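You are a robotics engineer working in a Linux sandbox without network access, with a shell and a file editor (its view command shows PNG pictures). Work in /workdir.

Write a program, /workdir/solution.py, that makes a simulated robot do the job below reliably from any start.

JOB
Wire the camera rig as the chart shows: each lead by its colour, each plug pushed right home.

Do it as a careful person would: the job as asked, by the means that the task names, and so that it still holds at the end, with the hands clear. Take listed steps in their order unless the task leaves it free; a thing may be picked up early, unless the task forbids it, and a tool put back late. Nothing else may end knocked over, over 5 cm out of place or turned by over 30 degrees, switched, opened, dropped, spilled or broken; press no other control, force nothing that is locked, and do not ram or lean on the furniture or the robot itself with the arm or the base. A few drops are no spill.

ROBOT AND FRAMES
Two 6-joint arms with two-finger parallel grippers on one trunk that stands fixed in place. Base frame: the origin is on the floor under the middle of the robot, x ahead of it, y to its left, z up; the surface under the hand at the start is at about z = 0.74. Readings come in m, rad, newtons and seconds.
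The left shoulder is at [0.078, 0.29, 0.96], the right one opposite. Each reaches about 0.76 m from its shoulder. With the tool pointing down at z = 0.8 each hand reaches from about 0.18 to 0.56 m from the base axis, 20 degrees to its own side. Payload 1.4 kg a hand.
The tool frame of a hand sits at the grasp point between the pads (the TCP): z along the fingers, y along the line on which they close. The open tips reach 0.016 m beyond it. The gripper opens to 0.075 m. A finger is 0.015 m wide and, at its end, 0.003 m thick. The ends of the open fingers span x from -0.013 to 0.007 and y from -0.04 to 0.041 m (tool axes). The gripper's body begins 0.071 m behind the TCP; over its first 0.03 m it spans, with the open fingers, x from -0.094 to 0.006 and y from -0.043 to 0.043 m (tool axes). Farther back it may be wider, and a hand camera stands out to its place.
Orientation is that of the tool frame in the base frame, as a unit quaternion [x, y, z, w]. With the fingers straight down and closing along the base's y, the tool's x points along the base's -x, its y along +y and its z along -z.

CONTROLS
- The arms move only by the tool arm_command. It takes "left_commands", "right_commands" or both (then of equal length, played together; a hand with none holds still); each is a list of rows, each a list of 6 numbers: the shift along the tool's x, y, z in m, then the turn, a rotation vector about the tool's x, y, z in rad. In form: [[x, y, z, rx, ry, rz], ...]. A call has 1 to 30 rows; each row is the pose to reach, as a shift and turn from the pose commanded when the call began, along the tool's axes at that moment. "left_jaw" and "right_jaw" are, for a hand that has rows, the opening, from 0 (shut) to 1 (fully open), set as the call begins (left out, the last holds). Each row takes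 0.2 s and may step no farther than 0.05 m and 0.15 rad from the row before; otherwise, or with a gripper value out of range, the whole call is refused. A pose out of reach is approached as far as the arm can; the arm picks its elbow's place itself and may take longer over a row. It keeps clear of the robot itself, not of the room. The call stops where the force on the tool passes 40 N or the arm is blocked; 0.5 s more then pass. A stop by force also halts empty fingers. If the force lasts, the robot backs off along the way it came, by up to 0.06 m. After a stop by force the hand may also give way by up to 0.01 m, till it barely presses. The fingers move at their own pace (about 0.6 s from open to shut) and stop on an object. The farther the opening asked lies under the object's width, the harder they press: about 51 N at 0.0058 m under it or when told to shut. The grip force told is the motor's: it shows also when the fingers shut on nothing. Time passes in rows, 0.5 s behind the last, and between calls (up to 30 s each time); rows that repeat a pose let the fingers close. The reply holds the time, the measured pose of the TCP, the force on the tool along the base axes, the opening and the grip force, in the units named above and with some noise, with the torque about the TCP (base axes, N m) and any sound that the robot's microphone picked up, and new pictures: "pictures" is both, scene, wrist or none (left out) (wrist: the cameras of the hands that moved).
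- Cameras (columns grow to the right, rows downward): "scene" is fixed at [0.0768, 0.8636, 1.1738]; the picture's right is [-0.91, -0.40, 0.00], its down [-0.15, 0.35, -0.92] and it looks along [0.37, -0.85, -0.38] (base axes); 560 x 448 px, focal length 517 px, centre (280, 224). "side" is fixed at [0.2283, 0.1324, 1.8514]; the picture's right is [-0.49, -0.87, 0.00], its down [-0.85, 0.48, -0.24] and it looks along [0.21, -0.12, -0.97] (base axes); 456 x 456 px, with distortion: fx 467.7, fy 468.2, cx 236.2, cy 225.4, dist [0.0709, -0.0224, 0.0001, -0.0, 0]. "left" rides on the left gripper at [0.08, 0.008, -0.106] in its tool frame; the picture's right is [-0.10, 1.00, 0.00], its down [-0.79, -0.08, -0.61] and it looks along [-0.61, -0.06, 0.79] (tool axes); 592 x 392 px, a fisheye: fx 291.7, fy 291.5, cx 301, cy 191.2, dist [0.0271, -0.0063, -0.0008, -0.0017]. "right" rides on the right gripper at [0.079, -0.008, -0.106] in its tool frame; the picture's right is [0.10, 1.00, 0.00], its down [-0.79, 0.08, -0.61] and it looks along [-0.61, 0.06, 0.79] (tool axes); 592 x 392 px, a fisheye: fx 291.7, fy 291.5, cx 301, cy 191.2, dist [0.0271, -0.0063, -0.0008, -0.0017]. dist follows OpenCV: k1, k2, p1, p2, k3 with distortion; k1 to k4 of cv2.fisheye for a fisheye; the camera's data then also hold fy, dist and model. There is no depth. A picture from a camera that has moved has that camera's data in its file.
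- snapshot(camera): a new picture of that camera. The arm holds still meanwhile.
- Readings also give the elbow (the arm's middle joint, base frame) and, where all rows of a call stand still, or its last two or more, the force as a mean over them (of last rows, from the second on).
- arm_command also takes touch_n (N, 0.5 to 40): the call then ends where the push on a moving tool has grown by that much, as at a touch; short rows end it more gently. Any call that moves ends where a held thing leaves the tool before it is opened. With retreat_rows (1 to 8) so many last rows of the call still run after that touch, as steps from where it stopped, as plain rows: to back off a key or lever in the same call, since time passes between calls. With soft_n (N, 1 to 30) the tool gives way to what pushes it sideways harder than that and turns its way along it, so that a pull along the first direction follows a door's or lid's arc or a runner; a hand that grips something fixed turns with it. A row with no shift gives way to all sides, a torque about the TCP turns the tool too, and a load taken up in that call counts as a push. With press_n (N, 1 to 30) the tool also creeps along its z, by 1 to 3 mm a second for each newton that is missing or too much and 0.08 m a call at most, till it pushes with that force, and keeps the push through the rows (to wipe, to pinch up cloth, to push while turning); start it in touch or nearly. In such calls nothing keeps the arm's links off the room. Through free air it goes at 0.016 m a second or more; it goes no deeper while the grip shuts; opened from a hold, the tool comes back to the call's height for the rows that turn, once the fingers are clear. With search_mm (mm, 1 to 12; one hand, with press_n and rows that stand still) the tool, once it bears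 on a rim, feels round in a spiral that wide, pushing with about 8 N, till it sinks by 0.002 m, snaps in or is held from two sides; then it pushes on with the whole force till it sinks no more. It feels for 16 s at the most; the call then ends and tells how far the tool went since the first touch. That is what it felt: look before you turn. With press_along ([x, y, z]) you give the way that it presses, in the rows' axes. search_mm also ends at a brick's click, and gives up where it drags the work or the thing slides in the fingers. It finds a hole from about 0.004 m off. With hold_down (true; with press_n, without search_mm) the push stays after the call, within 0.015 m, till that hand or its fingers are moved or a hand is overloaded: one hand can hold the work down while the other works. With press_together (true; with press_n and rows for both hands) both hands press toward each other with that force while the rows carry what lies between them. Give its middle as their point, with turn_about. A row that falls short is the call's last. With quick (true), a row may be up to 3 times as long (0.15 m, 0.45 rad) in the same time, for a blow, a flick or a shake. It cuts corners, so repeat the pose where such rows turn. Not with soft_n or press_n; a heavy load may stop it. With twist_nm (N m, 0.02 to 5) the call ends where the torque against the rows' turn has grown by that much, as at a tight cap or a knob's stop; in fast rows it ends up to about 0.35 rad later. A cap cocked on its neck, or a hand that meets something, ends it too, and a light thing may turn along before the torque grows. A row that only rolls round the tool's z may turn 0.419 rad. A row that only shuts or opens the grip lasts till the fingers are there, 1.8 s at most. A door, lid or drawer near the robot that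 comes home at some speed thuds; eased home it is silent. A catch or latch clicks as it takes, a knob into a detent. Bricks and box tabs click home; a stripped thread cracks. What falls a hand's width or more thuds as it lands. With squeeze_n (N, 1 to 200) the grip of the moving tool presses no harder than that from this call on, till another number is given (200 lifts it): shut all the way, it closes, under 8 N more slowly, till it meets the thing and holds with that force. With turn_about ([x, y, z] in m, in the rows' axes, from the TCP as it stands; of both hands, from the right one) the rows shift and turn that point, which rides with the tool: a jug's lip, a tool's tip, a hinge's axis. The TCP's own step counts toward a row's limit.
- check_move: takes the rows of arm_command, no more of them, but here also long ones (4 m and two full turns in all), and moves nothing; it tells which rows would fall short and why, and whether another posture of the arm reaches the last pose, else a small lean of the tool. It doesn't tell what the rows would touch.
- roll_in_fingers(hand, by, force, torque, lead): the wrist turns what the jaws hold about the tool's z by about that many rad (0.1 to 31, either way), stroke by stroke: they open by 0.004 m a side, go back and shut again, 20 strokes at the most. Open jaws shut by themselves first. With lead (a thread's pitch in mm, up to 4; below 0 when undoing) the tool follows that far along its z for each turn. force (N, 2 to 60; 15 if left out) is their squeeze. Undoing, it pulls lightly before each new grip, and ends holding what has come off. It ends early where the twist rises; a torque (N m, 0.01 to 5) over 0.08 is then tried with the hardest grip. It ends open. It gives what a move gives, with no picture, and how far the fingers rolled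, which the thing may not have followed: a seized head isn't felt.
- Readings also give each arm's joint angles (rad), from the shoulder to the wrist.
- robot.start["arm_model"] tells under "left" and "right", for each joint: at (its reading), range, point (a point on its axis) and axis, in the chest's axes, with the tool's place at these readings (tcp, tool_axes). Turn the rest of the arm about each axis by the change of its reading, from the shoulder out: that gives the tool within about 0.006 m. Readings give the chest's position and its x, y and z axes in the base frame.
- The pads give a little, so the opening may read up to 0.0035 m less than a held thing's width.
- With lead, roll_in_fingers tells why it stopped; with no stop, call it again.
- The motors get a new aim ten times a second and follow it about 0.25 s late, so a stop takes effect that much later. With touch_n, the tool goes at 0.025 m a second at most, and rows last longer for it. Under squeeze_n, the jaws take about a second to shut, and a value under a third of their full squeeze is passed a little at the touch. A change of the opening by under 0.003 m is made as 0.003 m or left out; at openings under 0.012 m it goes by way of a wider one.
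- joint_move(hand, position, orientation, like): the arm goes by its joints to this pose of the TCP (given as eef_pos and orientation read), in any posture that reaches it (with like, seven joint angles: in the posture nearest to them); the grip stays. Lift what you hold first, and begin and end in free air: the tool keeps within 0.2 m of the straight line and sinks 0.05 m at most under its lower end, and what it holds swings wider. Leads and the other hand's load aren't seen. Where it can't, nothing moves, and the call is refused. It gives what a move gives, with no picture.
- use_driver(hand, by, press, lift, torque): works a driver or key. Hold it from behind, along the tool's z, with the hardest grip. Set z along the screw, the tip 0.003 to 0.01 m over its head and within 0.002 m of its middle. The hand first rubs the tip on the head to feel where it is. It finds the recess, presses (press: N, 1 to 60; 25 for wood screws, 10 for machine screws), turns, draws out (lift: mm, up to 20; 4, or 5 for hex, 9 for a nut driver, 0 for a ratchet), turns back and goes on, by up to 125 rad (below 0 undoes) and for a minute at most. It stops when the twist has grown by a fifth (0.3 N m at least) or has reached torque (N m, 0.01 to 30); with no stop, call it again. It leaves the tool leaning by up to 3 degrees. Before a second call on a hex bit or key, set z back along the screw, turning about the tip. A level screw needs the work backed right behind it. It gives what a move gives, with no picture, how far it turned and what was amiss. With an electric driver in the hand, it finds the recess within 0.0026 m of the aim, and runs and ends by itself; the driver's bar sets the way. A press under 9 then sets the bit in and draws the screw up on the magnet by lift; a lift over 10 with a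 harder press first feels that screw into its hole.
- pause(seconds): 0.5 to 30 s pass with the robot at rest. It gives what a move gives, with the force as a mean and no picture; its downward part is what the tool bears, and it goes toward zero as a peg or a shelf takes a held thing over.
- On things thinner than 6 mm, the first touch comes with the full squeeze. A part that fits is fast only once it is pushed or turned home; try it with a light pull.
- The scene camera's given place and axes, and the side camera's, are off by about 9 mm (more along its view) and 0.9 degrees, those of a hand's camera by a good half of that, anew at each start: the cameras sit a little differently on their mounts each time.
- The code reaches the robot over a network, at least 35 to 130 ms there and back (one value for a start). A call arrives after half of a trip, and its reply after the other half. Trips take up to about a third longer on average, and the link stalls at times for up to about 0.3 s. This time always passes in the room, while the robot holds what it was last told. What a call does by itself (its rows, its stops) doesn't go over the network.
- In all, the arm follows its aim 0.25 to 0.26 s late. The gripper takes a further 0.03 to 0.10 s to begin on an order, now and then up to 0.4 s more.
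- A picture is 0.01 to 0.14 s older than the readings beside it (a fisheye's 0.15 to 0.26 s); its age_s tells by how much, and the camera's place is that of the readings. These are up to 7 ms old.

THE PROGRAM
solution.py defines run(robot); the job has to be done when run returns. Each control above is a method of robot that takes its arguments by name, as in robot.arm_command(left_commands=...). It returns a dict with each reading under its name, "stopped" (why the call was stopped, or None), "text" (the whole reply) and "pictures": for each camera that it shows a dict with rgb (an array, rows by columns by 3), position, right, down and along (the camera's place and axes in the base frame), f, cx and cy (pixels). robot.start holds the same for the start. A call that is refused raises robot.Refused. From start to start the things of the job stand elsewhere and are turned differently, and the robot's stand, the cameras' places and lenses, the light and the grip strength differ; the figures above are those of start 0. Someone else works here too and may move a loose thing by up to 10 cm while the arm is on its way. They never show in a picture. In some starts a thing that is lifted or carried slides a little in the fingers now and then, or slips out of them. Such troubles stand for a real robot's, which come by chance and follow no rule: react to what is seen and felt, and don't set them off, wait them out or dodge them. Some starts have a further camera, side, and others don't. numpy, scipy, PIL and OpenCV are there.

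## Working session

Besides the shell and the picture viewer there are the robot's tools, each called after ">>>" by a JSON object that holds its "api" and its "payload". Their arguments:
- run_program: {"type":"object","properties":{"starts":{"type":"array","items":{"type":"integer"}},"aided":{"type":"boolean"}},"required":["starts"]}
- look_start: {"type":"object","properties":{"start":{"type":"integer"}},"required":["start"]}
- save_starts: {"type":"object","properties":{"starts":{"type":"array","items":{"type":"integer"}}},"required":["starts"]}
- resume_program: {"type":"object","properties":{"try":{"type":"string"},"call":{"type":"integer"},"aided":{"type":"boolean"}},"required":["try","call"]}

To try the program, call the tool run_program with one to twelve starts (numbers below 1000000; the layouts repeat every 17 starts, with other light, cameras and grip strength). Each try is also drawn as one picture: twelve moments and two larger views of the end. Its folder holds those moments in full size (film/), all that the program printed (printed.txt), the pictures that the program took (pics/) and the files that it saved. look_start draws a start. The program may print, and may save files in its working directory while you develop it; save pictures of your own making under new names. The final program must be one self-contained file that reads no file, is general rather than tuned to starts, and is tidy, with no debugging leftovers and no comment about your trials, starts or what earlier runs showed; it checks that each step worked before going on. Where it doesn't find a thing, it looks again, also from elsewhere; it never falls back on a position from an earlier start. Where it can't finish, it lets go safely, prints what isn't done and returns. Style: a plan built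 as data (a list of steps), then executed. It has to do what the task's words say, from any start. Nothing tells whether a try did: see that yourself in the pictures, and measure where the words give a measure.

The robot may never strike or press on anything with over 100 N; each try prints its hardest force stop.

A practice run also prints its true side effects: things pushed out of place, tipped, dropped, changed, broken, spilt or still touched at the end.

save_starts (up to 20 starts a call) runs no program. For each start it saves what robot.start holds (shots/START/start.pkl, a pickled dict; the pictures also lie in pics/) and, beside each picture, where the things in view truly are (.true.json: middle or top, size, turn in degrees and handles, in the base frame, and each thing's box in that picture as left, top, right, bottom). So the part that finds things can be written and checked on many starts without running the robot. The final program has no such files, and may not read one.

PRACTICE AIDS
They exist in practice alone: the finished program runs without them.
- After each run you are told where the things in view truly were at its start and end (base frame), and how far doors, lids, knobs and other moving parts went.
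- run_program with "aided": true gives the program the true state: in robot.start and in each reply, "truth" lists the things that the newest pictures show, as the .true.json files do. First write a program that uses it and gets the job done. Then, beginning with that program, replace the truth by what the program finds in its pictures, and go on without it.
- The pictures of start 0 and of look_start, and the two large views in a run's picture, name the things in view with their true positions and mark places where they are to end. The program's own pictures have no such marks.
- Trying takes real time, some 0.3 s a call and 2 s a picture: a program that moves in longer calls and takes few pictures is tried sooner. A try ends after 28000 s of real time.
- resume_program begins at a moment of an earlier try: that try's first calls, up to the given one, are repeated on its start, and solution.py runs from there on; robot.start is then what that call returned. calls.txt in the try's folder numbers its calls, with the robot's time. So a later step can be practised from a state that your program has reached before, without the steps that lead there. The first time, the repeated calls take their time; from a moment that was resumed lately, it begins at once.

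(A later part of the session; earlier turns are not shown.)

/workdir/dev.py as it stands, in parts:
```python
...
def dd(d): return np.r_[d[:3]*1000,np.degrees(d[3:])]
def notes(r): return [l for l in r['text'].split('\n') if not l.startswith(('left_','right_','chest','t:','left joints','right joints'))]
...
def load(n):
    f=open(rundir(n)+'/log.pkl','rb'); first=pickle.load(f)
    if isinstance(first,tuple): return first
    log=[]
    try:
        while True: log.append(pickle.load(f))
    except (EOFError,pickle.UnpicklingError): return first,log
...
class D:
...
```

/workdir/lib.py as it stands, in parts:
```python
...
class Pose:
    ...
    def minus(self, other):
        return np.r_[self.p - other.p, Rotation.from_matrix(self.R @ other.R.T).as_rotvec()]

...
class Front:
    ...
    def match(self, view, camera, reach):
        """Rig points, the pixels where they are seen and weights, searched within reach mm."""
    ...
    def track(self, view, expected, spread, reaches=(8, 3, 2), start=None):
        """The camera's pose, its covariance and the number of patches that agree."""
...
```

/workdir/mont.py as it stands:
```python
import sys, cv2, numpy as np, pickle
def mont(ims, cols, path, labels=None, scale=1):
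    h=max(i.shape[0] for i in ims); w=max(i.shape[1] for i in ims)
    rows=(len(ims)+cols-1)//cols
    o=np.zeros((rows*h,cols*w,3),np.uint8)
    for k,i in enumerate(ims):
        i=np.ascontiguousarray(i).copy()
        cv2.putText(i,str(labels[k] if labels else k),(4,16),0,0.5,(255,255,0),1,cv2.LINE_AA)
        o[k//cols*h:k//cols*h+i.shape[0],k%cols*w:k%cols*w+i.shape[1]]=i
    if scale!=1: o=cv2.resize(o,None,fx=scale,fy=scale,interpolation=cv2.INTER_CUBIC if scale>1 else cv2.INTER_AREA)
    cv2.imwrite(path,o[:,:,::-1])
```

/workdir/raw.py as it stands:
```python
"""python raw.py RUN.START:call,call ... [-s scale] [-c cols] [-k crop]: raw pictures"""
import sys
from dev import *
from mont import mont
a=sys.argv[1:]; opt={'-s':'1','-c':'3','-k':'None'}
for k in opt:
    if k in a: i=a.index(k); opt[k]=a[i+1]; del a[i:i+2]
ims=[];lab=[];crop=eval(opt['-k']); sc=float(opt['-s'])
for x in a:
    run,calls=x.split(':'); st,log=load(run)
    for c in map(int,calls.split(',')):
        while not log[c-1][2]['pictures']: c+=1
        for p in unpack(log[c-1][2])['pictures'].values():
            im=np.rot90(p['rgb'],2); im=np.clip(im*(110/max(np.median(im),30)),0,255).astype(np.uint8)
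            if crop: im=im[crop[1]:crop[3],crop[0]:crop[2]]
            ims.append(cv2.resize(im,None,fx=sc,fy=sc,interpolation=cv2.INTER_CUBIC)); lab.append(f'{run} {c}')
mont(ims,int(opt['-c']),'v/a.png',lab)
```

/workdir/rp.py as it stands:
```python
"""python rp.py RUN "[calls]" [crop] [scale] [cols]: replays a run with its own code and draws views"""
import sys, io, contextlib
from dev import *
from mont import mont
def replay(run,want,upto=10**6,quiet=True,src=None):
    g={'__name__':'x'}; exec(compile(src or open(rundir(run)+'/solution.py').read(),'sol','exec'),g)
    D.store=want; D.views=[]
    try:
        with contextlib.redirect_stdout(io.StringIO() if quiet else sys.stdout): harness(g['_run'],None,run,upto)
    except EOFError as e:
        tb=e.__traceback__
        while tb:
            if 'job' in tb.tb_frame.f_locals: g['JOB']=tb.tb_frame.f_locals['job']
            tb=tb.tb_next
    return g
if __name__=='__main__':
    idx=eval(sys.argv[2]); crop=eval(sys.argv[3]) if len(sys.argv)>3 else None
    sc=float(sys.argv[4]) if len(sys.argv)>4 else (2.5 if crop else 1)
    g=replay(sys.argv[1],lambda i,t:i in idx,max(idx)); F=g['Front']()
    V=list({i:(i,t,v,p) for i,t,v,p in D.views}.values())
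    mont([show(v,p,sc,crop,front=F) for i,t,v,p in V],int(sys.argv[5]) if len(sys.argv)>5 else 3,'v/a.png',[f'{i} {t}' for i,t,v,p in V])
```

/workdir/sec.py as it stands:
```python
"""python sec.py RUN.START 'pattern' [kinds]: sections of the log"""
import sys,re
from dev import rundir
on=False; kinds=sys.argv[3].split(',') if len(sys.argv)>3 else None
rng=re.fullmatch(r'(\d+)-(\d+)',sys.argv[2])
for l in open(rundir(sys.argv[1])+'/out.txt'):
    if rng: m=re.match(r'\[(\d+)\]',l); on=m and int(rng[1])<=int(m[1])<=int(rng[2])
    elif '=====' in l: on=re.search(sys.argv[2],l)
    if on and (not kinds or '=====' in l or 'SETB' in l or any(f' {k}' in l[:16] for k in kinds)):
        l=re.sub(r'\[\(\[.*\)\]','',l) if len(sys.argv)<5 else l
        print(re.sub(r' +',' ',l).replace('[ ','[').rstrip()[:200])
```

View /workdir/v/a.png

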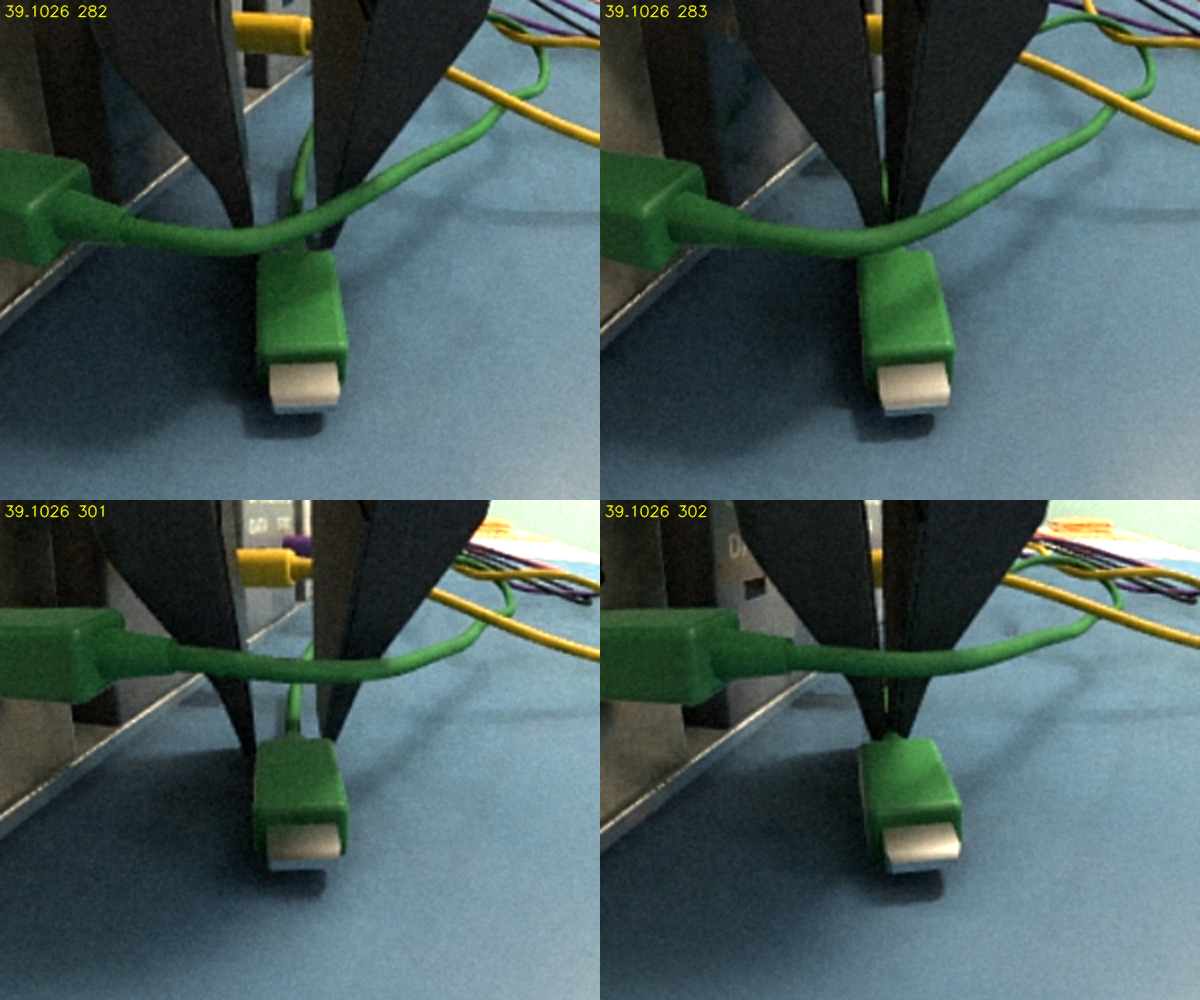

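```bash
cd /workdir && python - <<'E'
import re,glob
for f in sorted(glob.glob('runs/0[23]*/out.txt')):
    tow=None
    for l in open(f):
        if '=====' in l: tow=None
        if '] tow ' in l: tow=l
        m=re.match(r'\[(\d+)\] width (\S+) (\S+)',l)
        if m and float(m[2])<0.008: print(f[5:-8].replace('_start','.'),m[1],m[2],m[3],tow and tow.split()[2],tow and re.findall(r'\[([-\d. ]+)\]',tow)[-1].split()[0],end=' | ')
E
echo; python sec.py 39.1040 280-360 seat,push | cut -c1-200
```

```text
022.10 173 0.0032 49.9 yellow -75.0 | 022.10 229 0.0022 50.4 red -86.0 | 022.10 250 0.0029 49.5 red -86.0 | 022.10 261 0.0019 50.0 red -43.0 | 022.11 166 0.0019 51.4 red -62.0 | 022.11 238 0.0063 52.1 yellow -29.0 | 022.11 259 0.0021 52.5 yellow -74.1 | 022.13 51 0.0 10.2 black -63.0 | 022.13 340 0.0019 59.8 black -87.0 | 022.13 351 0.0012 60.2 black -110.4 | 022.14 159 0.0061 58.2 green -43.0 | 022.14 195 0.0019 58.1 yellow -51.0 | 022.14 237 0.0016 57.9 yellow -104.9 | 022.16 223 0.0018 57.2 green -56.0 | 022.16 281 0.0045 56.6 green -55.3 | 022.16 293 0.0031 56.9 green -62.0 | 022.9 200 0.0015 54.0 red -56.0 | 022.9 258 0.0036 53.5 yellow -63.0 | 022.9 436 0.0 38.7 white -68.9 | 022.9 447 0.0 39.6 white -57.0 | 022.9 479 0.0 41.8 red -56.0 | 023.11 258 0.0059 52.0 white -43.0 | 023.16 281 0.0055 56.8 green -43.0 | 023.16 345 0.0059 57.0 green -43.0 | 023.5 237 0.0015 60.0 green -91.8 | 023.9 180 0.0031 53.8 red -56.0 | 023.9 195 0.0031 54.3 red -43.0 | 023.9 210 0.0031 53.9 red -43.0 | 023.9 244 0.0043 53.8 white -56.5 | 025.10 180 0.0026 49.8 red -56.0 | 025.11 57 0.0059 52.1 orange -43.0 | 025.11 277 0.0 39.8 white -74.7 | 025.11 285 0.0034 52.5 white -63.0 | 025.11 296 0.0 39.9 white -43.0 | 025.11 305 0.0 35.9 white -43.0 | 025.11 320 0.0 39.8 white -24.0 | 025.11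 392 0.0032 51.9 white -80.9 | 025.11 419 0.0 40.4 white -69.0 | 025.11 427 0.0036 52.0 white -81.0 | 025.11 447 0.0057 51.9 white -43.0 | 025.11 458 0.0032 52.3 white -75.0 | 025.5 35 0.0061 60.2 orange -43.0 | 025.5 47 0.0023 60.4 orange -57.0 | 025.5 58 0.0019 60.1 orange -57.0 | 025.5 66 0.0055 60.1 orange -43.0 | 025.5 183 0.0015 60.2 purple -51.0 | 025.5 190 0.0042 59.7 purple -51.0 | 025.5 294 0.0023 60.3 green -50.0 | 025.5 316 0.005 59.9 red -50.0 | 025.5 327 0.0046 60.1 red -43.0 | 025.5 418 0.0 46.1 red -29.0 | 025.5 438 0.0 43.8 red -68.0 | 025.5 445 0.0032 59.9 red -56.0 | 025.5 460 0.0 45.7 red -29.0 | 025.5 476 0.0059 60.2 green -43.0 | 025.9 248 0.0019 54.0 white -69.0 | 025.9 255 0.0022 54.0 white -57.0 | 026.14 109 0.0056 57.5 green -43.0 | 026.21 97 0.0029 53.8 purple -69.0 | 026.22 206 0.0052 59.8 green -43.0 | 026.22 257 0.0 44.1 red -85.8 | 026.22 402 0.0 41.0 green -114.1 | 026.22 411 0.0 42.7 green -56.0 | 026.26 364 0.0 36.2 white -17.0 | 026.28 58 0.0057 52.0 orange -43.0 | 026.29 60 0.0054 53.2 black -43.0 | 027.11 78 0.0046 52.3 black -51.0 | 027.11 220 0.0019 51.6 yellow -81.0 | 027.11 230 0.0059 52.2 yellow -43.0 | 027.11 470 0.0019 52.1 red -56.0 | 027.21 143 0.0018 54.7 purple -122.7 | 027.21 152 0.0018 54.2 purple -146.4 | 027.21 161 0.0029 54.3 purple -169.9 | 027.21 175 0.0018 54.4 purple -51.0 | 027.21 184 0.0061 53.9 purple -43.0 | 027.28 60 0.0043 52.4 orange -51.0 | 027.28 86 0.0055 52.3 black -43.0 | 027.28 212 0.002 51.8 yellow -81.0 | 027.28 223 0.0062 52.0 yellow -43.0 | 027.4 350 0.0025 54.3 purple -122.9 | 027.6 221 0.0017 59.2 yellow -110.6 | 027.6 229 0.0046 59.4 yellow -51.0 | 027.6 262 0.0013 58.8 yellow -51.0 | 027.6 270 0.0023 59.0 yellow -75.0 | 027.8 151 0.0016 59.9 orange -92.9 | 027.8 159 0.0007 59.8 orange -127.9 |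 027.8 167 0.0007 60.5 orange -80.8 | 027.8 175 0.0018 60.0 orange -122.3 | 027.8 183 0.0007 59.5 orange -127.4 | 027.8 191 0.0009 59.7 orange -103.6 | 027.8 199 0.0007 60.0 orange -103.3 | 027.8 302 0.0018 52.5 yellow -57.0 | 027.8 311 0.0039 60.0 yellow -116.0 | 027.8 419 0.0028 59.7 purple -85.3 | 028.11 63 0.0055 51.1 orange -43.0 | 028.11 88 0.0055 51.7 black -43.0 | 028.21 185 0.0022 54.1 purple -50.8 | 028.21 224 0.0061 54.0 yellow -43.0 | 028.23 265 0.0041 58.8 yellow -51.0 | 028.28 60 0.0021 52.3 orange -51.0 | 028.28 85 0.0018 51.8 black -51.0 | 028.6 210 0.0043 59.1 yellow -51.0 | 033.120 334 0.0023 50.1 yellow -63.0 | 033.120 356 0.0038 50.0 yellow -51.0 | 033.129 269 0.0024 50.3 red -68.0 | 033.129 280 0.0055 49.7 red -43.0 | 033.130 85 0.0017 52.3 black -51.0 | 033.130 324 0.0056 52.5 red -43.0 | 033.145 143 0.0019 53.4 orange -51.0 | 033.145 163 0.003 53.6 orange -86.7 | 033.145 174 0.0027 54.2 orange -68.9 | 039.1006 24 0.0041 57.6 orange -51.0 | 039.1006 163 0.0044 57.7 green -43.0 | 039.1026 214 0.0041 59.0 yellow -51.0 | 039.1026 283 0.0018 59.3 green -50.0 | 039.1026 302 0.0014 59.3 green -50.0 | 039.1040 24 0.0043 57.7 orange -51.0 | 039.1040 98 0.0036 57.6 black -51.0 | 
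[281] seat NETWORK/LAN 10 [1.5 -0.4 -0.6 0.6 -1.0 0.1] 0.76 1.0 [1.5 1.1]
[282] seat NETWORK/LAN 12 [-0.1 -0.1 0.1 -0.5 0.8 0.0] 0.99 1.0 [-0.1 -0.1]
[282] seat RECORDER/LAN 12 [0.4 0.0 -0.3 -0.0 -1.4 -0.1] 0.62 1.0 [0.4 -3.6]
[282] seat RECORDER/CAM A 12 [-0.4 0.4 0.2 0.5 0.5 -0.8] 0.97 1.0 [-0.4 -0.9]
[283] seat RECORDER/CAM B 17 [0.1 0.1 -0.3 0.1 -0.7 0.7] 0.99 1.0 [0.1 -0.0]
[283] seat CAMERA A/DATA 17 [0.4 0.0 -0.3 0.5 0.6 -0.3] 1.0 1.0 [0.4 0.3]
[283] seat CAMERA A/SYNC 17 [0.9 -0.2 -0.4 0.0 0.2 0.3] 0.93 1.0 [1.0 0.9]
[283] seat CAMERA B/DATA 17 [0.4 -0.3 -0.3 -0.0 -1.4 -0.5] 0.98 1.0 [0.4 0.3]
[285] seat CAMERA B/SYNC 29 [1.1 0.3 -0.2 0.0 -1.0 0.4] 0.78 1.0 [1.1 0.8]
[285] seat TRIGGER/SYNC A 29 [0.6 -0.1 -0.2 -0.1 -0.4 -0.2] 0.96 1.0 [0.7 0.6]
[285] seat TRIGGER/SYNC B 29 [0.6 0.1 -0.4 -0.0 2.4 -0.0] 0.71 1.0 [0.8 0.6]
[285] seat TRIGGER/POWER 29 [1.0 -0.4 -0.7 -0.1 -1.9 -0.7] 1.0 1.0 [1.0 0.9]
[286] seat SUPPLY/TRIGGER 0 [-6.1 -1.8 -1.1 -0.1 -0.4 1.8] 0.6 1.0 [1.0 -6.1 0.1 0.5 0.4 -0.0]
[286] seat SUPPLY/LAMP 0 [-5.7 -1.0 -1.0 0.1 2.1 0.3] 0.86 1.0 [-3.5 -5.7]
[286] seat LAMP/POWER 0 [-5.2 0.3 -0.9 0.2 1.9 -1.0] 0.78 1.0 [-2.0 -5.2]
[287] seat SUPPLY/TRIGGER 0 [-6.7 -2.6 -1.0 -0.1 -1.7 0.5] 0.53 1.0 [1.0 -6.7 -0.4 0.8 0.2 -0.7]
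[287] seat SUPPLY/LAMP 0 [-5.7 -1.5 -1.0 -0.2 0.3 0.7] 0.86 1.0 [-3.2 -5.7]
[287] seat LAMP/POWER 0 [-5.7 -0.3 -1.0 -0.2 3.3 -0.7] 0.83 1.0 [-2.6 -5.7]
[288] seat SUPPLY/TRIGGER 7 [0.7 0.0 -0.5 -0.1 -1.8 0.3] 0.93 1.0 [0.7 0.5]
[288] seat SUPPLY/LAMP 7 [0.8 -0.1 -0.3 -0.1 -0.1 -0.4] 0.94 1.0 [0.9 0.8]
[288] seat LAMP/POWER 7 [0.6 -0.1 -0.4 0.1 -0.7 -0.7] 0.84 1.0 [0.7 0.6]
[288] ===== press home SUPPLY/TRIGGER [0.7 -262.5 -0.5 -0.1 -1.8 0.3]
[292] push 7.5 20 [-1.4 0.1 0.0 0.1 0.2 0.1] nose [9.2 0.5 0.2] [0.1 -0.2 0.1] [-6.9 -0.1 -1.3] [] []
[293] push 30 13 [0.4 0.1 -0.0 0.1 -0.1 -0.1] nose [9.3 0.6 0.2] [0.2 -0.2 0.0] [-2.8 0.3 -0.8] [] []
[297] seat SUPPLY/TRIGGER 17 [1.0 -0.1 -0.4 -0.1 -2.0 0.4] 0.9 1.0 [1.0 0.7]
[297] ===== press home SUPPLY/LAMP [0.8 -310.6 -0.3 -0.1 -0.1 -0.4]
[301] push 7.5 18 [-1.3 0.3 -0.0 0.1 0.3 0.2] nose [9.5 0.2 0.2] [0.0 -0.2 0.1] [-6.0 0.3 -1.4] [] []
[302] push 30 11 [1.3 0.1 -0.1 0.0 -0.3 -0.0] nose [9.4 0.3 0.3] [0.1 -0.1 0.1] [1.0 0.3 -4.2] [] [] row 6
[307] seat SUPPLY/LAMP 11 [1.0 -0.2 -0.1 -0.1 -1.6 0.0] 0.91 1.0 [1.0 0.8]
[307] ===== press home LAMP/POWER [0.6 -386.6 -0.4 0.1 -0.7 -0.7]
[311] push 7.5 12 [-0.7 0.4 -0.3 0.2 0.2 0.1] nose [9.6 0.4 -0.2] [0.1 -0.1 0.0] [-5.8 0.3 -1.9] [] []
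[312] push 30 7 [0.5 -0.1 -0.2 -0.0 -0.1 -0.1] nose [8.7 -0.1 0.0] [0.1 0.3 -0.1] [2.0 0.9 -6.1] [] [] row 5
[317] seat LAMP/POWER 11 [0.5 -0.1 -0.1 -0.1 -1.3 -0.0] 0.92 1.0 [0.5 0.3]
[318] seat LAMP/POWER 17 [0.6 -0.1 -0.6 -0.0 -0.3 -0.5] 0.93 1.0 [0.6 0.5]
[318] seat SUPPLY/LAMP 17 [0.7 0.0 -0.3 0.0 -0.6 0.4] 1.0 1.0 [0.7 0.6]
[318] seat SUPPLY/TRIGGER 17 [0.8 0.2 -0.6 -0.2 -1.2 1.2] 0.96 1.0 [0.8 0.7]
[319] seat TRIGGER/POWER 0 [0.4 3.8 -0.6 -0.2 3.2 -6.1] 0.45 0.97 [0.2 -6.5 -1.7 0.4 -0.3 -0.6]
[319] seat TRIGGER/SYNC B 0 [0.1 1.7 0.0 0.0 -0.3 -18.5] 0.31 0.87 [-0.3 -8.5 0.1 4.3 -0.3 -1.7]
[319] seat TRIGGER/SYNC A 0 [1.2 0.8 0.0 -0.1 0.8 -10.9] 0.2 0.6 [-0.5 -7.2 0.3 1.2 -1.8 0.4]
[319] seat CAMERA B/SYNC 0 [-0.4 1.4 -0.0 0.2 -1.3 -19.3] 0.13 0.53 [0.9 -5.5 -0.4 -0.5 -0.7 -1.8]
[320] seat TRIGGER/POWER 0 [-1.4 1.1 -0.1 -0.1 1.3 -8.1] 0.39 0.92 [-0.8 -7.7 -2.1 -1.4 -1.6 -1.4]
[320] seat TRIGGER/SYNC B 0 [-8.7 1.4 -0.3 -0.1 -0.2 -0.7] 0.56 1.0 [-2.7 -8.7 -6.0 -0.5 -2.5 -3.7]
[320] seat TRIGGER/SYNC A 0 [-8.5 0.8 -0.5 0.1 -1.8 0.1] 0.73 1.0 [-2.8 -8.5]
[320] seat CAMERA B/SYNC 0 [-8.2 -1.0 -0.9 0.0 -0.8 0.3] 0.62 1.0 [-3.1 -8.2 -5.1 -1.4 -5.7 -4.4]
[321] seat TRIGGER/POWER 26 [0.8 -0.4 -0.4 0.0 -1.6 -0.9] 1.0 1.0 [0.8 0.7]
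[321] seat TRIGGER/SYNC B 26 [0.5 -0.0 -0.1 -0.0 1.2 -0.5] 0.75 1.0 [0.6 0.5]
[321] seat TRIGGER/SYNC A 26 [0.9 -0.1 -0.6 0.1 -0.3 -0.2] 1.0 1.0 [0.9 0.8]
[321] seat CAMERA B/SYNC 26 [0.7 -0.0 -0.2 0.0 0.1 0.9] 0.86 1.0 [1.1 0.7]
[321] ===== press home TRIGGER/POWER [0.8 -186.9 -0.4 0.0 -1.6 -0.9]
[325] push 7.5 22 [-1.3 0.2 0.1 0.0 0.3 0.1] nose [9.5 -0.4 0.0] [-0.1 -0.2 -0.1] [-9.0 -2.5 0.8] [] []
[326] push 30 14 [0.5 -0.1 0.1 -0.0 -0.1 -0.0] nose [9.5 -0.4 0.1] [-0.0 -0.1 0.0] [-2.0 -0.9 -0.1] [] []
[330] seat TRIGGER/POWER 15 [1.1 -0.0 -0.5 -0.1 -1.3 -0.2] 0.9 1.0 [1.1 0.8]
[330] ===== press home TRIGGER/SYNC A [0.9 -96.6 -0.6 0.1 -0.3 -0.2]
[334] push 7.5 21 [-1.0 0.2 0.3 0.0 0.2 0.2] nose [13.5 -0.1 -0.1] [-0.0 -0.1 -0.1] [-10.0 -1.6 -0.3] []
[335] push 30 17 [0.7 -0.7 -0.2 0.0 -0.0 -0.1] nose [13.4 -0.1 -0.1] [0.4 0.1 -0.1] [-1.2 1.5 -0.3] []
[339] seat TRIGGER/SYNC A 16 [0.9 -0.2 -0.1 -0.1 -0.6 0.2] 0.8 1.0 [0.9 0.6]
[339] ===== press home CAMERA B/SYNC [0.7 -24.5 -0.2 0.0 0.1 0.9]
[344] push 7.5 25 [-1.5 -1.5 -0.5 -0.2 0.2 -0.2] nose [13.2 -0.9 0.0] [-0.1 -0.1 0.0] [-9.1 1.3 -0.3] []
[345] push 30 15 [0.2 0.2 -0.0 0.1 -0.1 0.0] nose [13.2 -0.9 -0.0] [-0.1 0.1 0.2] [-2.5 -0.1 0.9] []
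[349] seat CAMERA B/SYNC 17 [0.2 -0.1 0.0 -0.0 0.9 -0.2] 0.71 1.0 [0.7 0.2]
[350] seat CAMERA B/DATA 17 [0.1 -0.2 -0.2 0.1 -0.3 -1.0] 0.99 1.0 [0.1 0.1]
[350] seat CAMERA A/SYNC 17 [1.2 -0.3 -0.6 0.1 -0.7 0.5] 0.91 1.0 [1.2 1.0]
[350] seat CAMERA A/DATA 17 [0.6 0.0 -0.4 0.5 0.3 -0.2] 1.0 1.0 [0.6 0.6]
[350] seat RECORDER/CAM B 17 [0.2 0.1 -0.3 0.1 -1.6 0.3] 0.99 1.0 [0.2 0.2]
[351] seat RECORDER/CAM A 15 [-0.3 0.2 0.1 0.3 -0.1 -0.7] 0.99 1.0 [-0.3 -0.4]
[351] seat RECORDER/LAN 15 [0.2 0.1 -0.1 0.1 -0.9 -0.0] 0.6 1.0 [0.2 -0.6]
[351] seat NETWORK/LAN 15 [-0.1 -0.1 0.1 -0.4 0.6 -0.0] 0.99 1.0 [-0.1 -0.2]
[352] seat NETWORK/LAN 13 [-0.3 -0.0 0.2 -0.2 0.9 0.0] 0.99 1.0 [-0.3 -0.4]
[352] seat RECORDER/LAN 13 [-0.1 0.2 0.1 0.1 -0.5 -0.2] 0.68 1.0 [-0.1 -2.9]
[352] seat RECORDER/CAM A 13 [-0.5 0.3 0.3 0.4 0.1 -0.7] 0.98 1.0 [-0.5 -0.6]
[353] seat RECORDER/CAM B 15 [0.2 0.3 -0.6 0.2 -0.4 1.1] 1.0 1.0 [0.2 0.1]
[353] seat CAMERA A/DATA 15 [0.5 0.1 -0.4 0.5 0.2 -0.2] 1.0 1.0 [0.5 0.4]
[353] seat CAMERA A/SYNC 15 [1.0 -0.2 -0.6 -0.0 -0.4 0.3] 0.92 1.0 [1.0 0.9]
[353] seat CAMERA B/DATA 15 [0.3 -0.2 -0.3 -0.1 -0.8 -0.4] 0.96 1.0 [0.3 0.2]
[355] seat CAMERA B/SYNC 0 [0.1 0.9 0.1 -0.0 0.4 -10.1] 0.2 0.77 [-0.1 -5.4 -0.7 0.1 -2.2 -1.5]
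[355] seat TRIGGER/SYNC A 0 [0.8 1.3 0.1 -0.0 1.3 -1.7] 0.23 0.78 [0.8 -7.1 -1.9 -3.3 1.1 -1.3]
[355] seat TRIGGER/SYNC B 0 [-1.0 2.2 -0.1 0.0 -0.4 -10.0] 0.31 0.87 [0.6 -9.3 -1.6 -1.0 0.3 1.0]
[355] seat TRIGGER/POWER 0 [3.5 1.1 -0.1 0.1 -0.7 -1.2] 0.47 0.95 [3.5 -1.0 0.4 -0.5 -0.3 -4.1]
[356] seat CAMERA B/SYNC 23 [1.4 0.3 -0.1 -0.0 -1.6 0.2] 0.85 1.0 [1.4 0.7]
[356] seat TRIGGER/SYNC A 23 [0.9 -0.0 -0.5 0.2 -1.1 0.2] 0.99 1.0 [0.9 0.8]
[356] seat TRIGGER/SYNC B 23 [0.5 0.0 -0.7 0.0 2.7 0.2] 0.79 1.0 [0.5 0.5]
[357] seat TRIGGER/SYNC B 25 [0.2 -0.3 -0.3 -0.1 2.6 -1.0] 0.69 1.0 [0.3 0.2 -0.9 -0.4 0.0 0.2]
[358] seat SUPPLY/TRIGGER 9 [0.9 0.2 -0.6 -0.1 -1.7 1.0] 0.94 1.0 [0.9 0.8]
[358] seat SUPPLY/LAMP 9 [0.6 -0.1 -0.3 0.1 -0.3 0.4] 0.98 1.0 [0.6 0.5]
[358] seat LAMP/POWER 9 [0.7 -0.2 -0.5 -0.1 -0.4 -0.4] 0.92 1.0 [0.8 0.7]
```

```bash
cd /workdir && grep -c "seat .* 0 \[" runs/03[39]_*/out.txt runs/028*/out.txt | tr '\n' ' '; python - <<'E'
from dev import *
st,log=load('39.1040')
for i in (285,286,287,288,318,319,320,321):
    n,k,r=log[i-1]; print(i,n,len(k.get('right_commands',[])),r['right_eef_pos'],r['pictures']['right']['age_s'],r['stopped'],np.array(r['right_joint angles']))
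E
python raw.py 39.1040:285,286,288,319,320,321 -c 3
```

```text
runs/033_start119/out.txt:0 runs/033_start120/out.txt:0 runs/033_start123/out.txt:0 runs/033_start124/out.txt:0 runs/033_start125/out.txt:0 runs/033_start127/out.txt:0 runs/033_start128/out.txt:0 runs/033_start129/out.txt:0 runs/033_start130/out.txt:0 runs/033_start131/out.txt:0 runs/033_start135/out.txt:0 runs/033_start145/out.txt:0 runs/039_start1006/out.txt:4 runs/039_start1016/out.txt:0 runs/039_start1026/out.txt:0 runs/039_start1040/out.txt:18 runs/039_start1044/out.txt:0 runs/039_start1050/out.txt:0 runs/039_start1054/out.txt:0 runs/039_start1069/out.txt:0 runs/039_start1070/out.txt:0 runs/039_start1093/out.txt:0 runs/039_start120/out.txt:0 runs/039_start145/out.txt:0 runs/028_start11/out.txt:0 runs/028_start12/out.txt:0 runs/028_start16/out.txt:0 runs/028_start21/out.txt:0 runs/028_start23/out.txt:0 runs/028_start25/out.txt:0 runs/028_start26/out.txt:0 runs/028_start28/out.txt:0 runs/028_start4/out.txt:0 runs/028_start6/out.txt:0 runs/028_start8/out.txt:0 runs/028_start9/out.txt:0 285 arm_command 16 [0.521, -0.0123, 0.8521] 0.19 None [0.6 1.2 0.0 0.4 1.2 1.7 0.5]
286 arm_command 8 [0.5318, -0.2236, 0.8666] 0.164 None [0.2 0.7 0.0 1.3 0.8 1.6 0.1]
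287 arm_command 3 [0.5311, -0.2522, 0.8655] 0.175 None [0.1 0.7 0.0 1.4 0.7 1.6 0.1]
288 arm_command 5 [0.5292, -0.1779, 0.8638] 0.189 None [0.3 0.7 0.0 1.3 0.8 1.6 0.2]
318 arm_command 5 [0.5264, -0.2211, 0.8608] 0.194 None [0.2 0.7 0.0 1.3 0.8 1.6 0.1]
319 arm_command 8 [0.525, -0.0124, 0.8628] 0.188 None [0.6 1.2 0.0 0.4 1.3 1.7 0.5]
320 arm_command 3 [0.5308, -0.0439, 0.8669] 0.192 None [0.5 1.0 0.0 0.7 1.1 1.7 0.5]
321 arm_command 4 [0.5043, 0.0132, 0.8515] 0.186 None [0.6 1.2 0.0 0.4 1.2 1.8 0.6]
```

View /workdir/v/a.png

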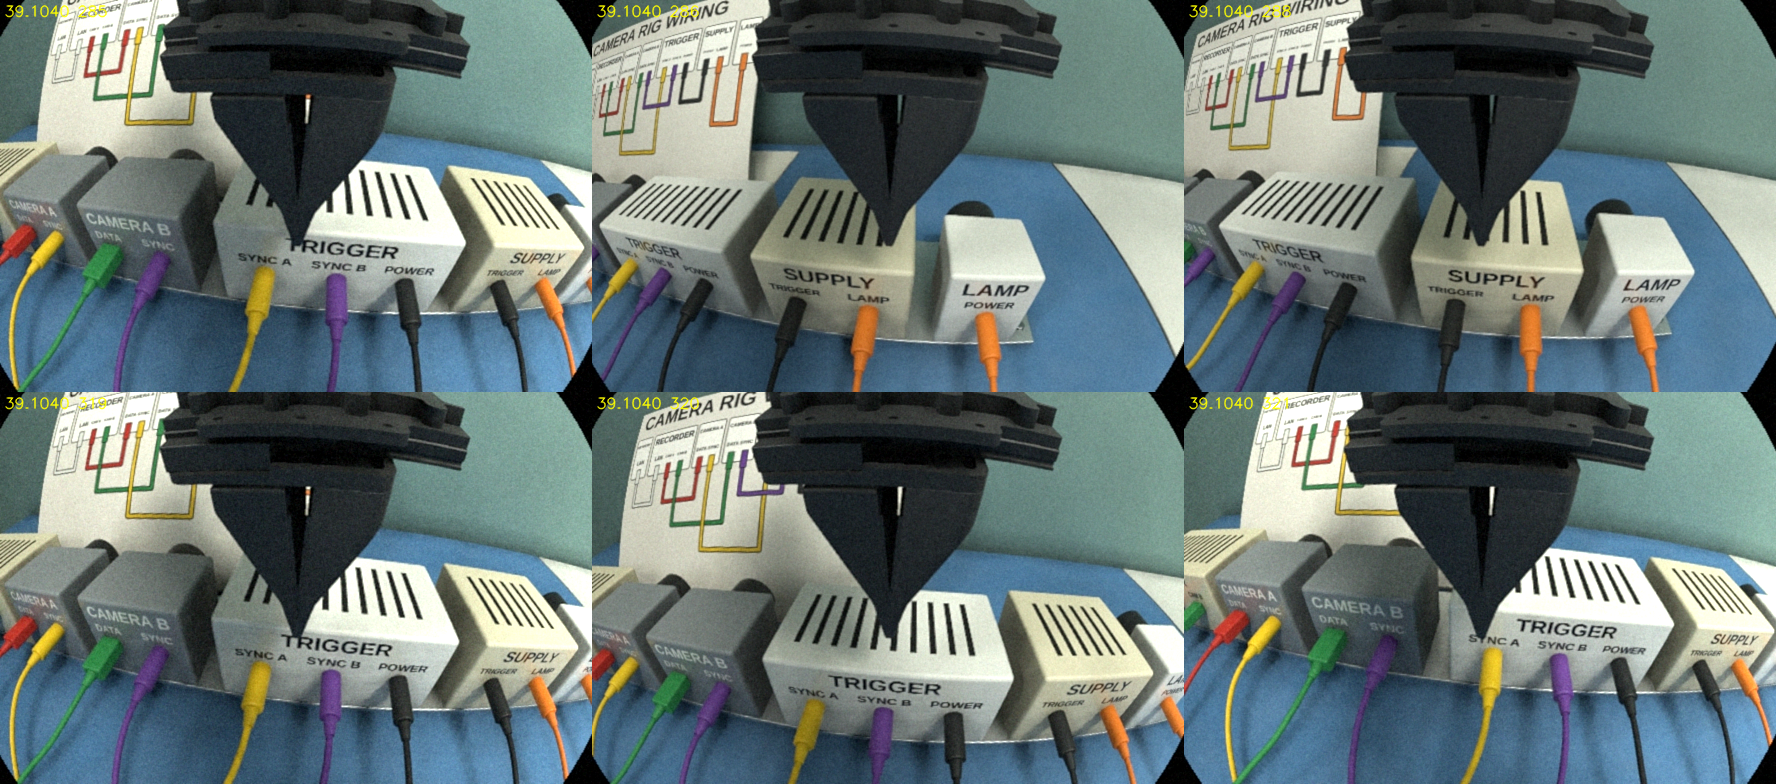

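```bash
cd /workdir && cat > t50.py <<'E'
from rp import *
g=replay('39.1040',lambda i,t:i>=283 and t=='seat',289); F=g['Front']()
seen=set()
for i,t,v,p in D.views:
    if i in seen: continue
    seen.add(i)
    cam,cov,n=F.track(v,v.camera,np.diag([.004]*3+[.02]*3)**2,(16,6,3,2))
    print(i,v.patches,'jump',v.jump,'wide',n,dd(cam.minus(v.camera)))
E
time python t50.py; python sec.py 39.1006 295-310 seat | cut -c1-120; python - <<'E'
import os; os.chdir('/workdir')
from dev import *
st,log=load('39.1040')
for i in (284,285,286,319,321): print(i,[l[:200] for l in notes(log[i-1][2])])
E
```

```text
283 17 jump [ 0.6  0.5  0.7  0.3 -0.2 -0.2] wide 17 [-0.0 -0.0 -0.0  0.0 -0.0 -0.0]
285 29 jump [-2.1 -0.4 -1.8 -0.3  0.7  0.0] wide 28 [-1.4 -0.0 -1.4  0.0 -0.7 -0.0]
286 0 jump [0.0 0.0 0.0 0.0 0.0 0.0] wide 0 [0.0 0.0 0.0 0.0 0.0 0.0]
287 0 jump [0.0 0.0 0.0 0.0 0.0 0.0] wide 0 [0.0 0.0 0.0 0.0 0.0 0.0]
288 7 jump [ 1.5  1.5  2.1  0.4 -0.6  0.1] wide 6 [-0.4 -0.2 -0.3  0.0 -0.2  0.0]
[298] seat NETWORK/LAN 10 [0.7 -0.3 0.1 -0.3 -4.6 -0.7] 0.59 1.0 [0.7 0.2]
[299] seat NETWORK/LAN 14 [-0.0 0.1 0.0 -0.4 -0.1 0.1] 0.99 1.0 [-0.0 -0.1]
[299] seat RECORDER/LAN 14 [-0.6 0.3 -0.0 -0.0 -0.8 -0.1] 0.79 1.0 [-0.6 -2.8]
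[299] seat RECORDER/CAM A 14 [-0.2 0.3 0.1 0.1 -0.5 -0.3] 0.98 1.0 [-0.2 -0.3]
[300] seat RECORDER/LAN 14 [-0.1 0.2 -0.3 0.8 -1.9 0.3] 0.98 1.0 [-0.1 -0.3]
[301] seat RECORDER/CAM B 16 [0.2 0.1 -0.2 -0.1 -0.0 0.7] 0.99 1.0 [0.2 0.1]
[301] seat CAMERA A/DATA 16 [0.7 -0.2 -0.7 -0.1 -0.9 -0.4] 1.0 1.0 [0.7 0.7]
[301] seat CAMERA A/SYNC 16 [0.7 -0.2 -0.4 0.1 -0.4 0.3] 0.98 1.0 [0.7 0.5]
[301] seat CAMERA B/DATA 16 [0.0 -0.0 -0.2 -0.2 -1.1 -0.6] 1.0 1.0 [0.0 -0.0]
[303] seat CAMERA B/SYNC 0 [1.4 3.7 1.4 0.4 -7.6 -6.6] 0.43 0.96 [-1.9 -3.7 -2.1 1.4 -1.0 -0.8]
[303] seat TRIGGER/SYNC A 0 [3.6 2.8 0.4 0.2 -5.6 -2.9] 0.61 1.0 [1.4 -6.5 -1.2 3.6 -1.1 -1.0]
[303] seat TRIGGER/SYNC B 0 [6.9 2.1 -0.2 0.1 1.9 -0.5] 0.77 1.0 [6.9 -3.0]
[303] seat TRIGGER/POWER 0 [8.2 0.9 -0.3 -0.0 -2.0 -0.9] 0.87 1.0 [8.2 -0.5]
[304] seat CAMERA B/SYNC 27 [0.8 -0.2 -0.2 -0.0 -1.3 0.5] 0.91 1.0 [0.8 0.5]
[305] seat SUPPLY/TRIGGER 8 [0.9 0.1 -0.5 0.0 -1.8 0.8] 0.97 1.0 [0.9 0.8]
[305] seat SUPPLY/LAMP 8 [0.4 0.0 -0.3 0.1 -1.2 -0.1] 1.0 1.0 [0.4 0.3]
[305] seat LAMP/POWER 8 [0.7 -0.3 -0.5 0.1 1.0 -0.6] 0.91 1.0 [0.7 0.6]
284 ['stops so far: 1']
285 ['stops so far: 1']
286 ['stops so far: 1']
319 ['stops so far: 3']
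321 ['stops so far: 3']
real	1m52.157s
user	1m52.979s
sys	0m0.899s
```

```bash
cd /workdir && grep -c "no way to take" runs/02[5-8]*/out.txt runs/03*/out.txt | grep -v ":0" | tr '\n' ' '; echo; grep -h SETBACK runs/02[78]*/out.txt runs/03[39]*/out.txt | sed 's/^\[[0-9]*\] //' | sort | uniq -c | sort -rn; python sec.py 39.1026 133-235 tow,put | cut -c1-160; python raw.py 39.1026:17,133,144,155,175,188,199,210,221 -c 3
```

```text
runs/026_start21/out.txt:18 runs/039_start1026/out.txt:19 
     21 SETBACK pick the grip is not on the plug alone
     20 SETBACK pick the fingers do not get down beside the plug
     19 SETBACK approach there is no way to take hold of the plug
     16 SETBACK pick the lead is not under the hand
      7 SETBACK approach the plug is not where it was
      4 SETBACK insert the plug does not go in
      4 SETBACK carry the plug has shifted in the fingers
      3 SETBACK insert the plug has shifted in the fingers
[133] ===== yellow TRIGGER/SYNC A [-141.1 -15.5 -35.4 0.0 0.0 -13.4] try 1
[134] tow green left [-93.1 131.4 -35.9 0.0 0.0 23.2] [-24.0 0.0 0.0 0.0 0.0 0.0] 24 False 0.0
[137] put down [-98.0 163.4 -35.8 0.0 0.0 33.8]
[144] ===== yellow TRIGGER/SYNC A [-141.7 -17.1 -35.4 0.0 0.0 -15.1] try 1
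[145] tow green left [-72.5 85.3 -35.9 0.0 0.0 22.2] [-24.0 0.0 0.0 0.0 0.0 0.0] 24 False 0.0
[148] put down [-86.0 117.3 -35.8 0.0 0.0 34.4]
[155] ===== yellow TRIGGER/SYNC A [-141.2 -18.5 -35.4 0.0 0.0 -18.5] try 1
[175] ===== yellow CAMERA A/SYNC [-41.9 20.2 -35.3 0.0 0.0 22.1] try 1
[176] tow green right [-131.8 124.3 -36.0 0.0 0.0 79.3] [-24.0 0.0 0.0 0.0 0.0 0.0] 24 False 0.0
[180] put down [-122.0 172.3 -35.8 0.0 0.0 23.6]
[188] ===== yellow CAMERA A/SYNC [-11.5 35.0 -35.3 0.0 0.0 -10.2] try 1
[189] tow yellow left [-11.4 35.0 -35.4 0.0 0.0 -10.1] [-29.0 0.0 0.0 0.0 0.0 0.0] 35 False 0.04
[192] put down [-56.0 15.0 -35.3 0.0 0.0 -17.5]
[199] ===== yellow CAMERA A/SYNC [-31.6 46.4 -35.3 0.0 0.0 9.4] try 2
[200] tow green left [-138.6 137.3 -35.9 0.0 0.0 60.9] [-24.0 0.0 0.0 0.0 0.0 0.0] 24 False 0.0
[203] put down [-86.0 173.3 -35.8 0.0 0.0 14.7]
[210] ===== yellow CAMERA A/SYNC [2.6 56.4 -35.3 0.0 0.0 -7.2] try 2
[211] tow yellow left [2.2 56.9 -35.3 0.0 0.0 -7.0] [-51.0 -0.3 -3.5 0.0 0.0 3.0] 24 False 0.01
[214] put down [-110.0 28.9 -35.3 0.0 0.0 -19.2]
[221] ===== yellow CAMERA A/SYNC [-71.7 73.2 -35.3 0.0 0.0 19.6] try 3
```

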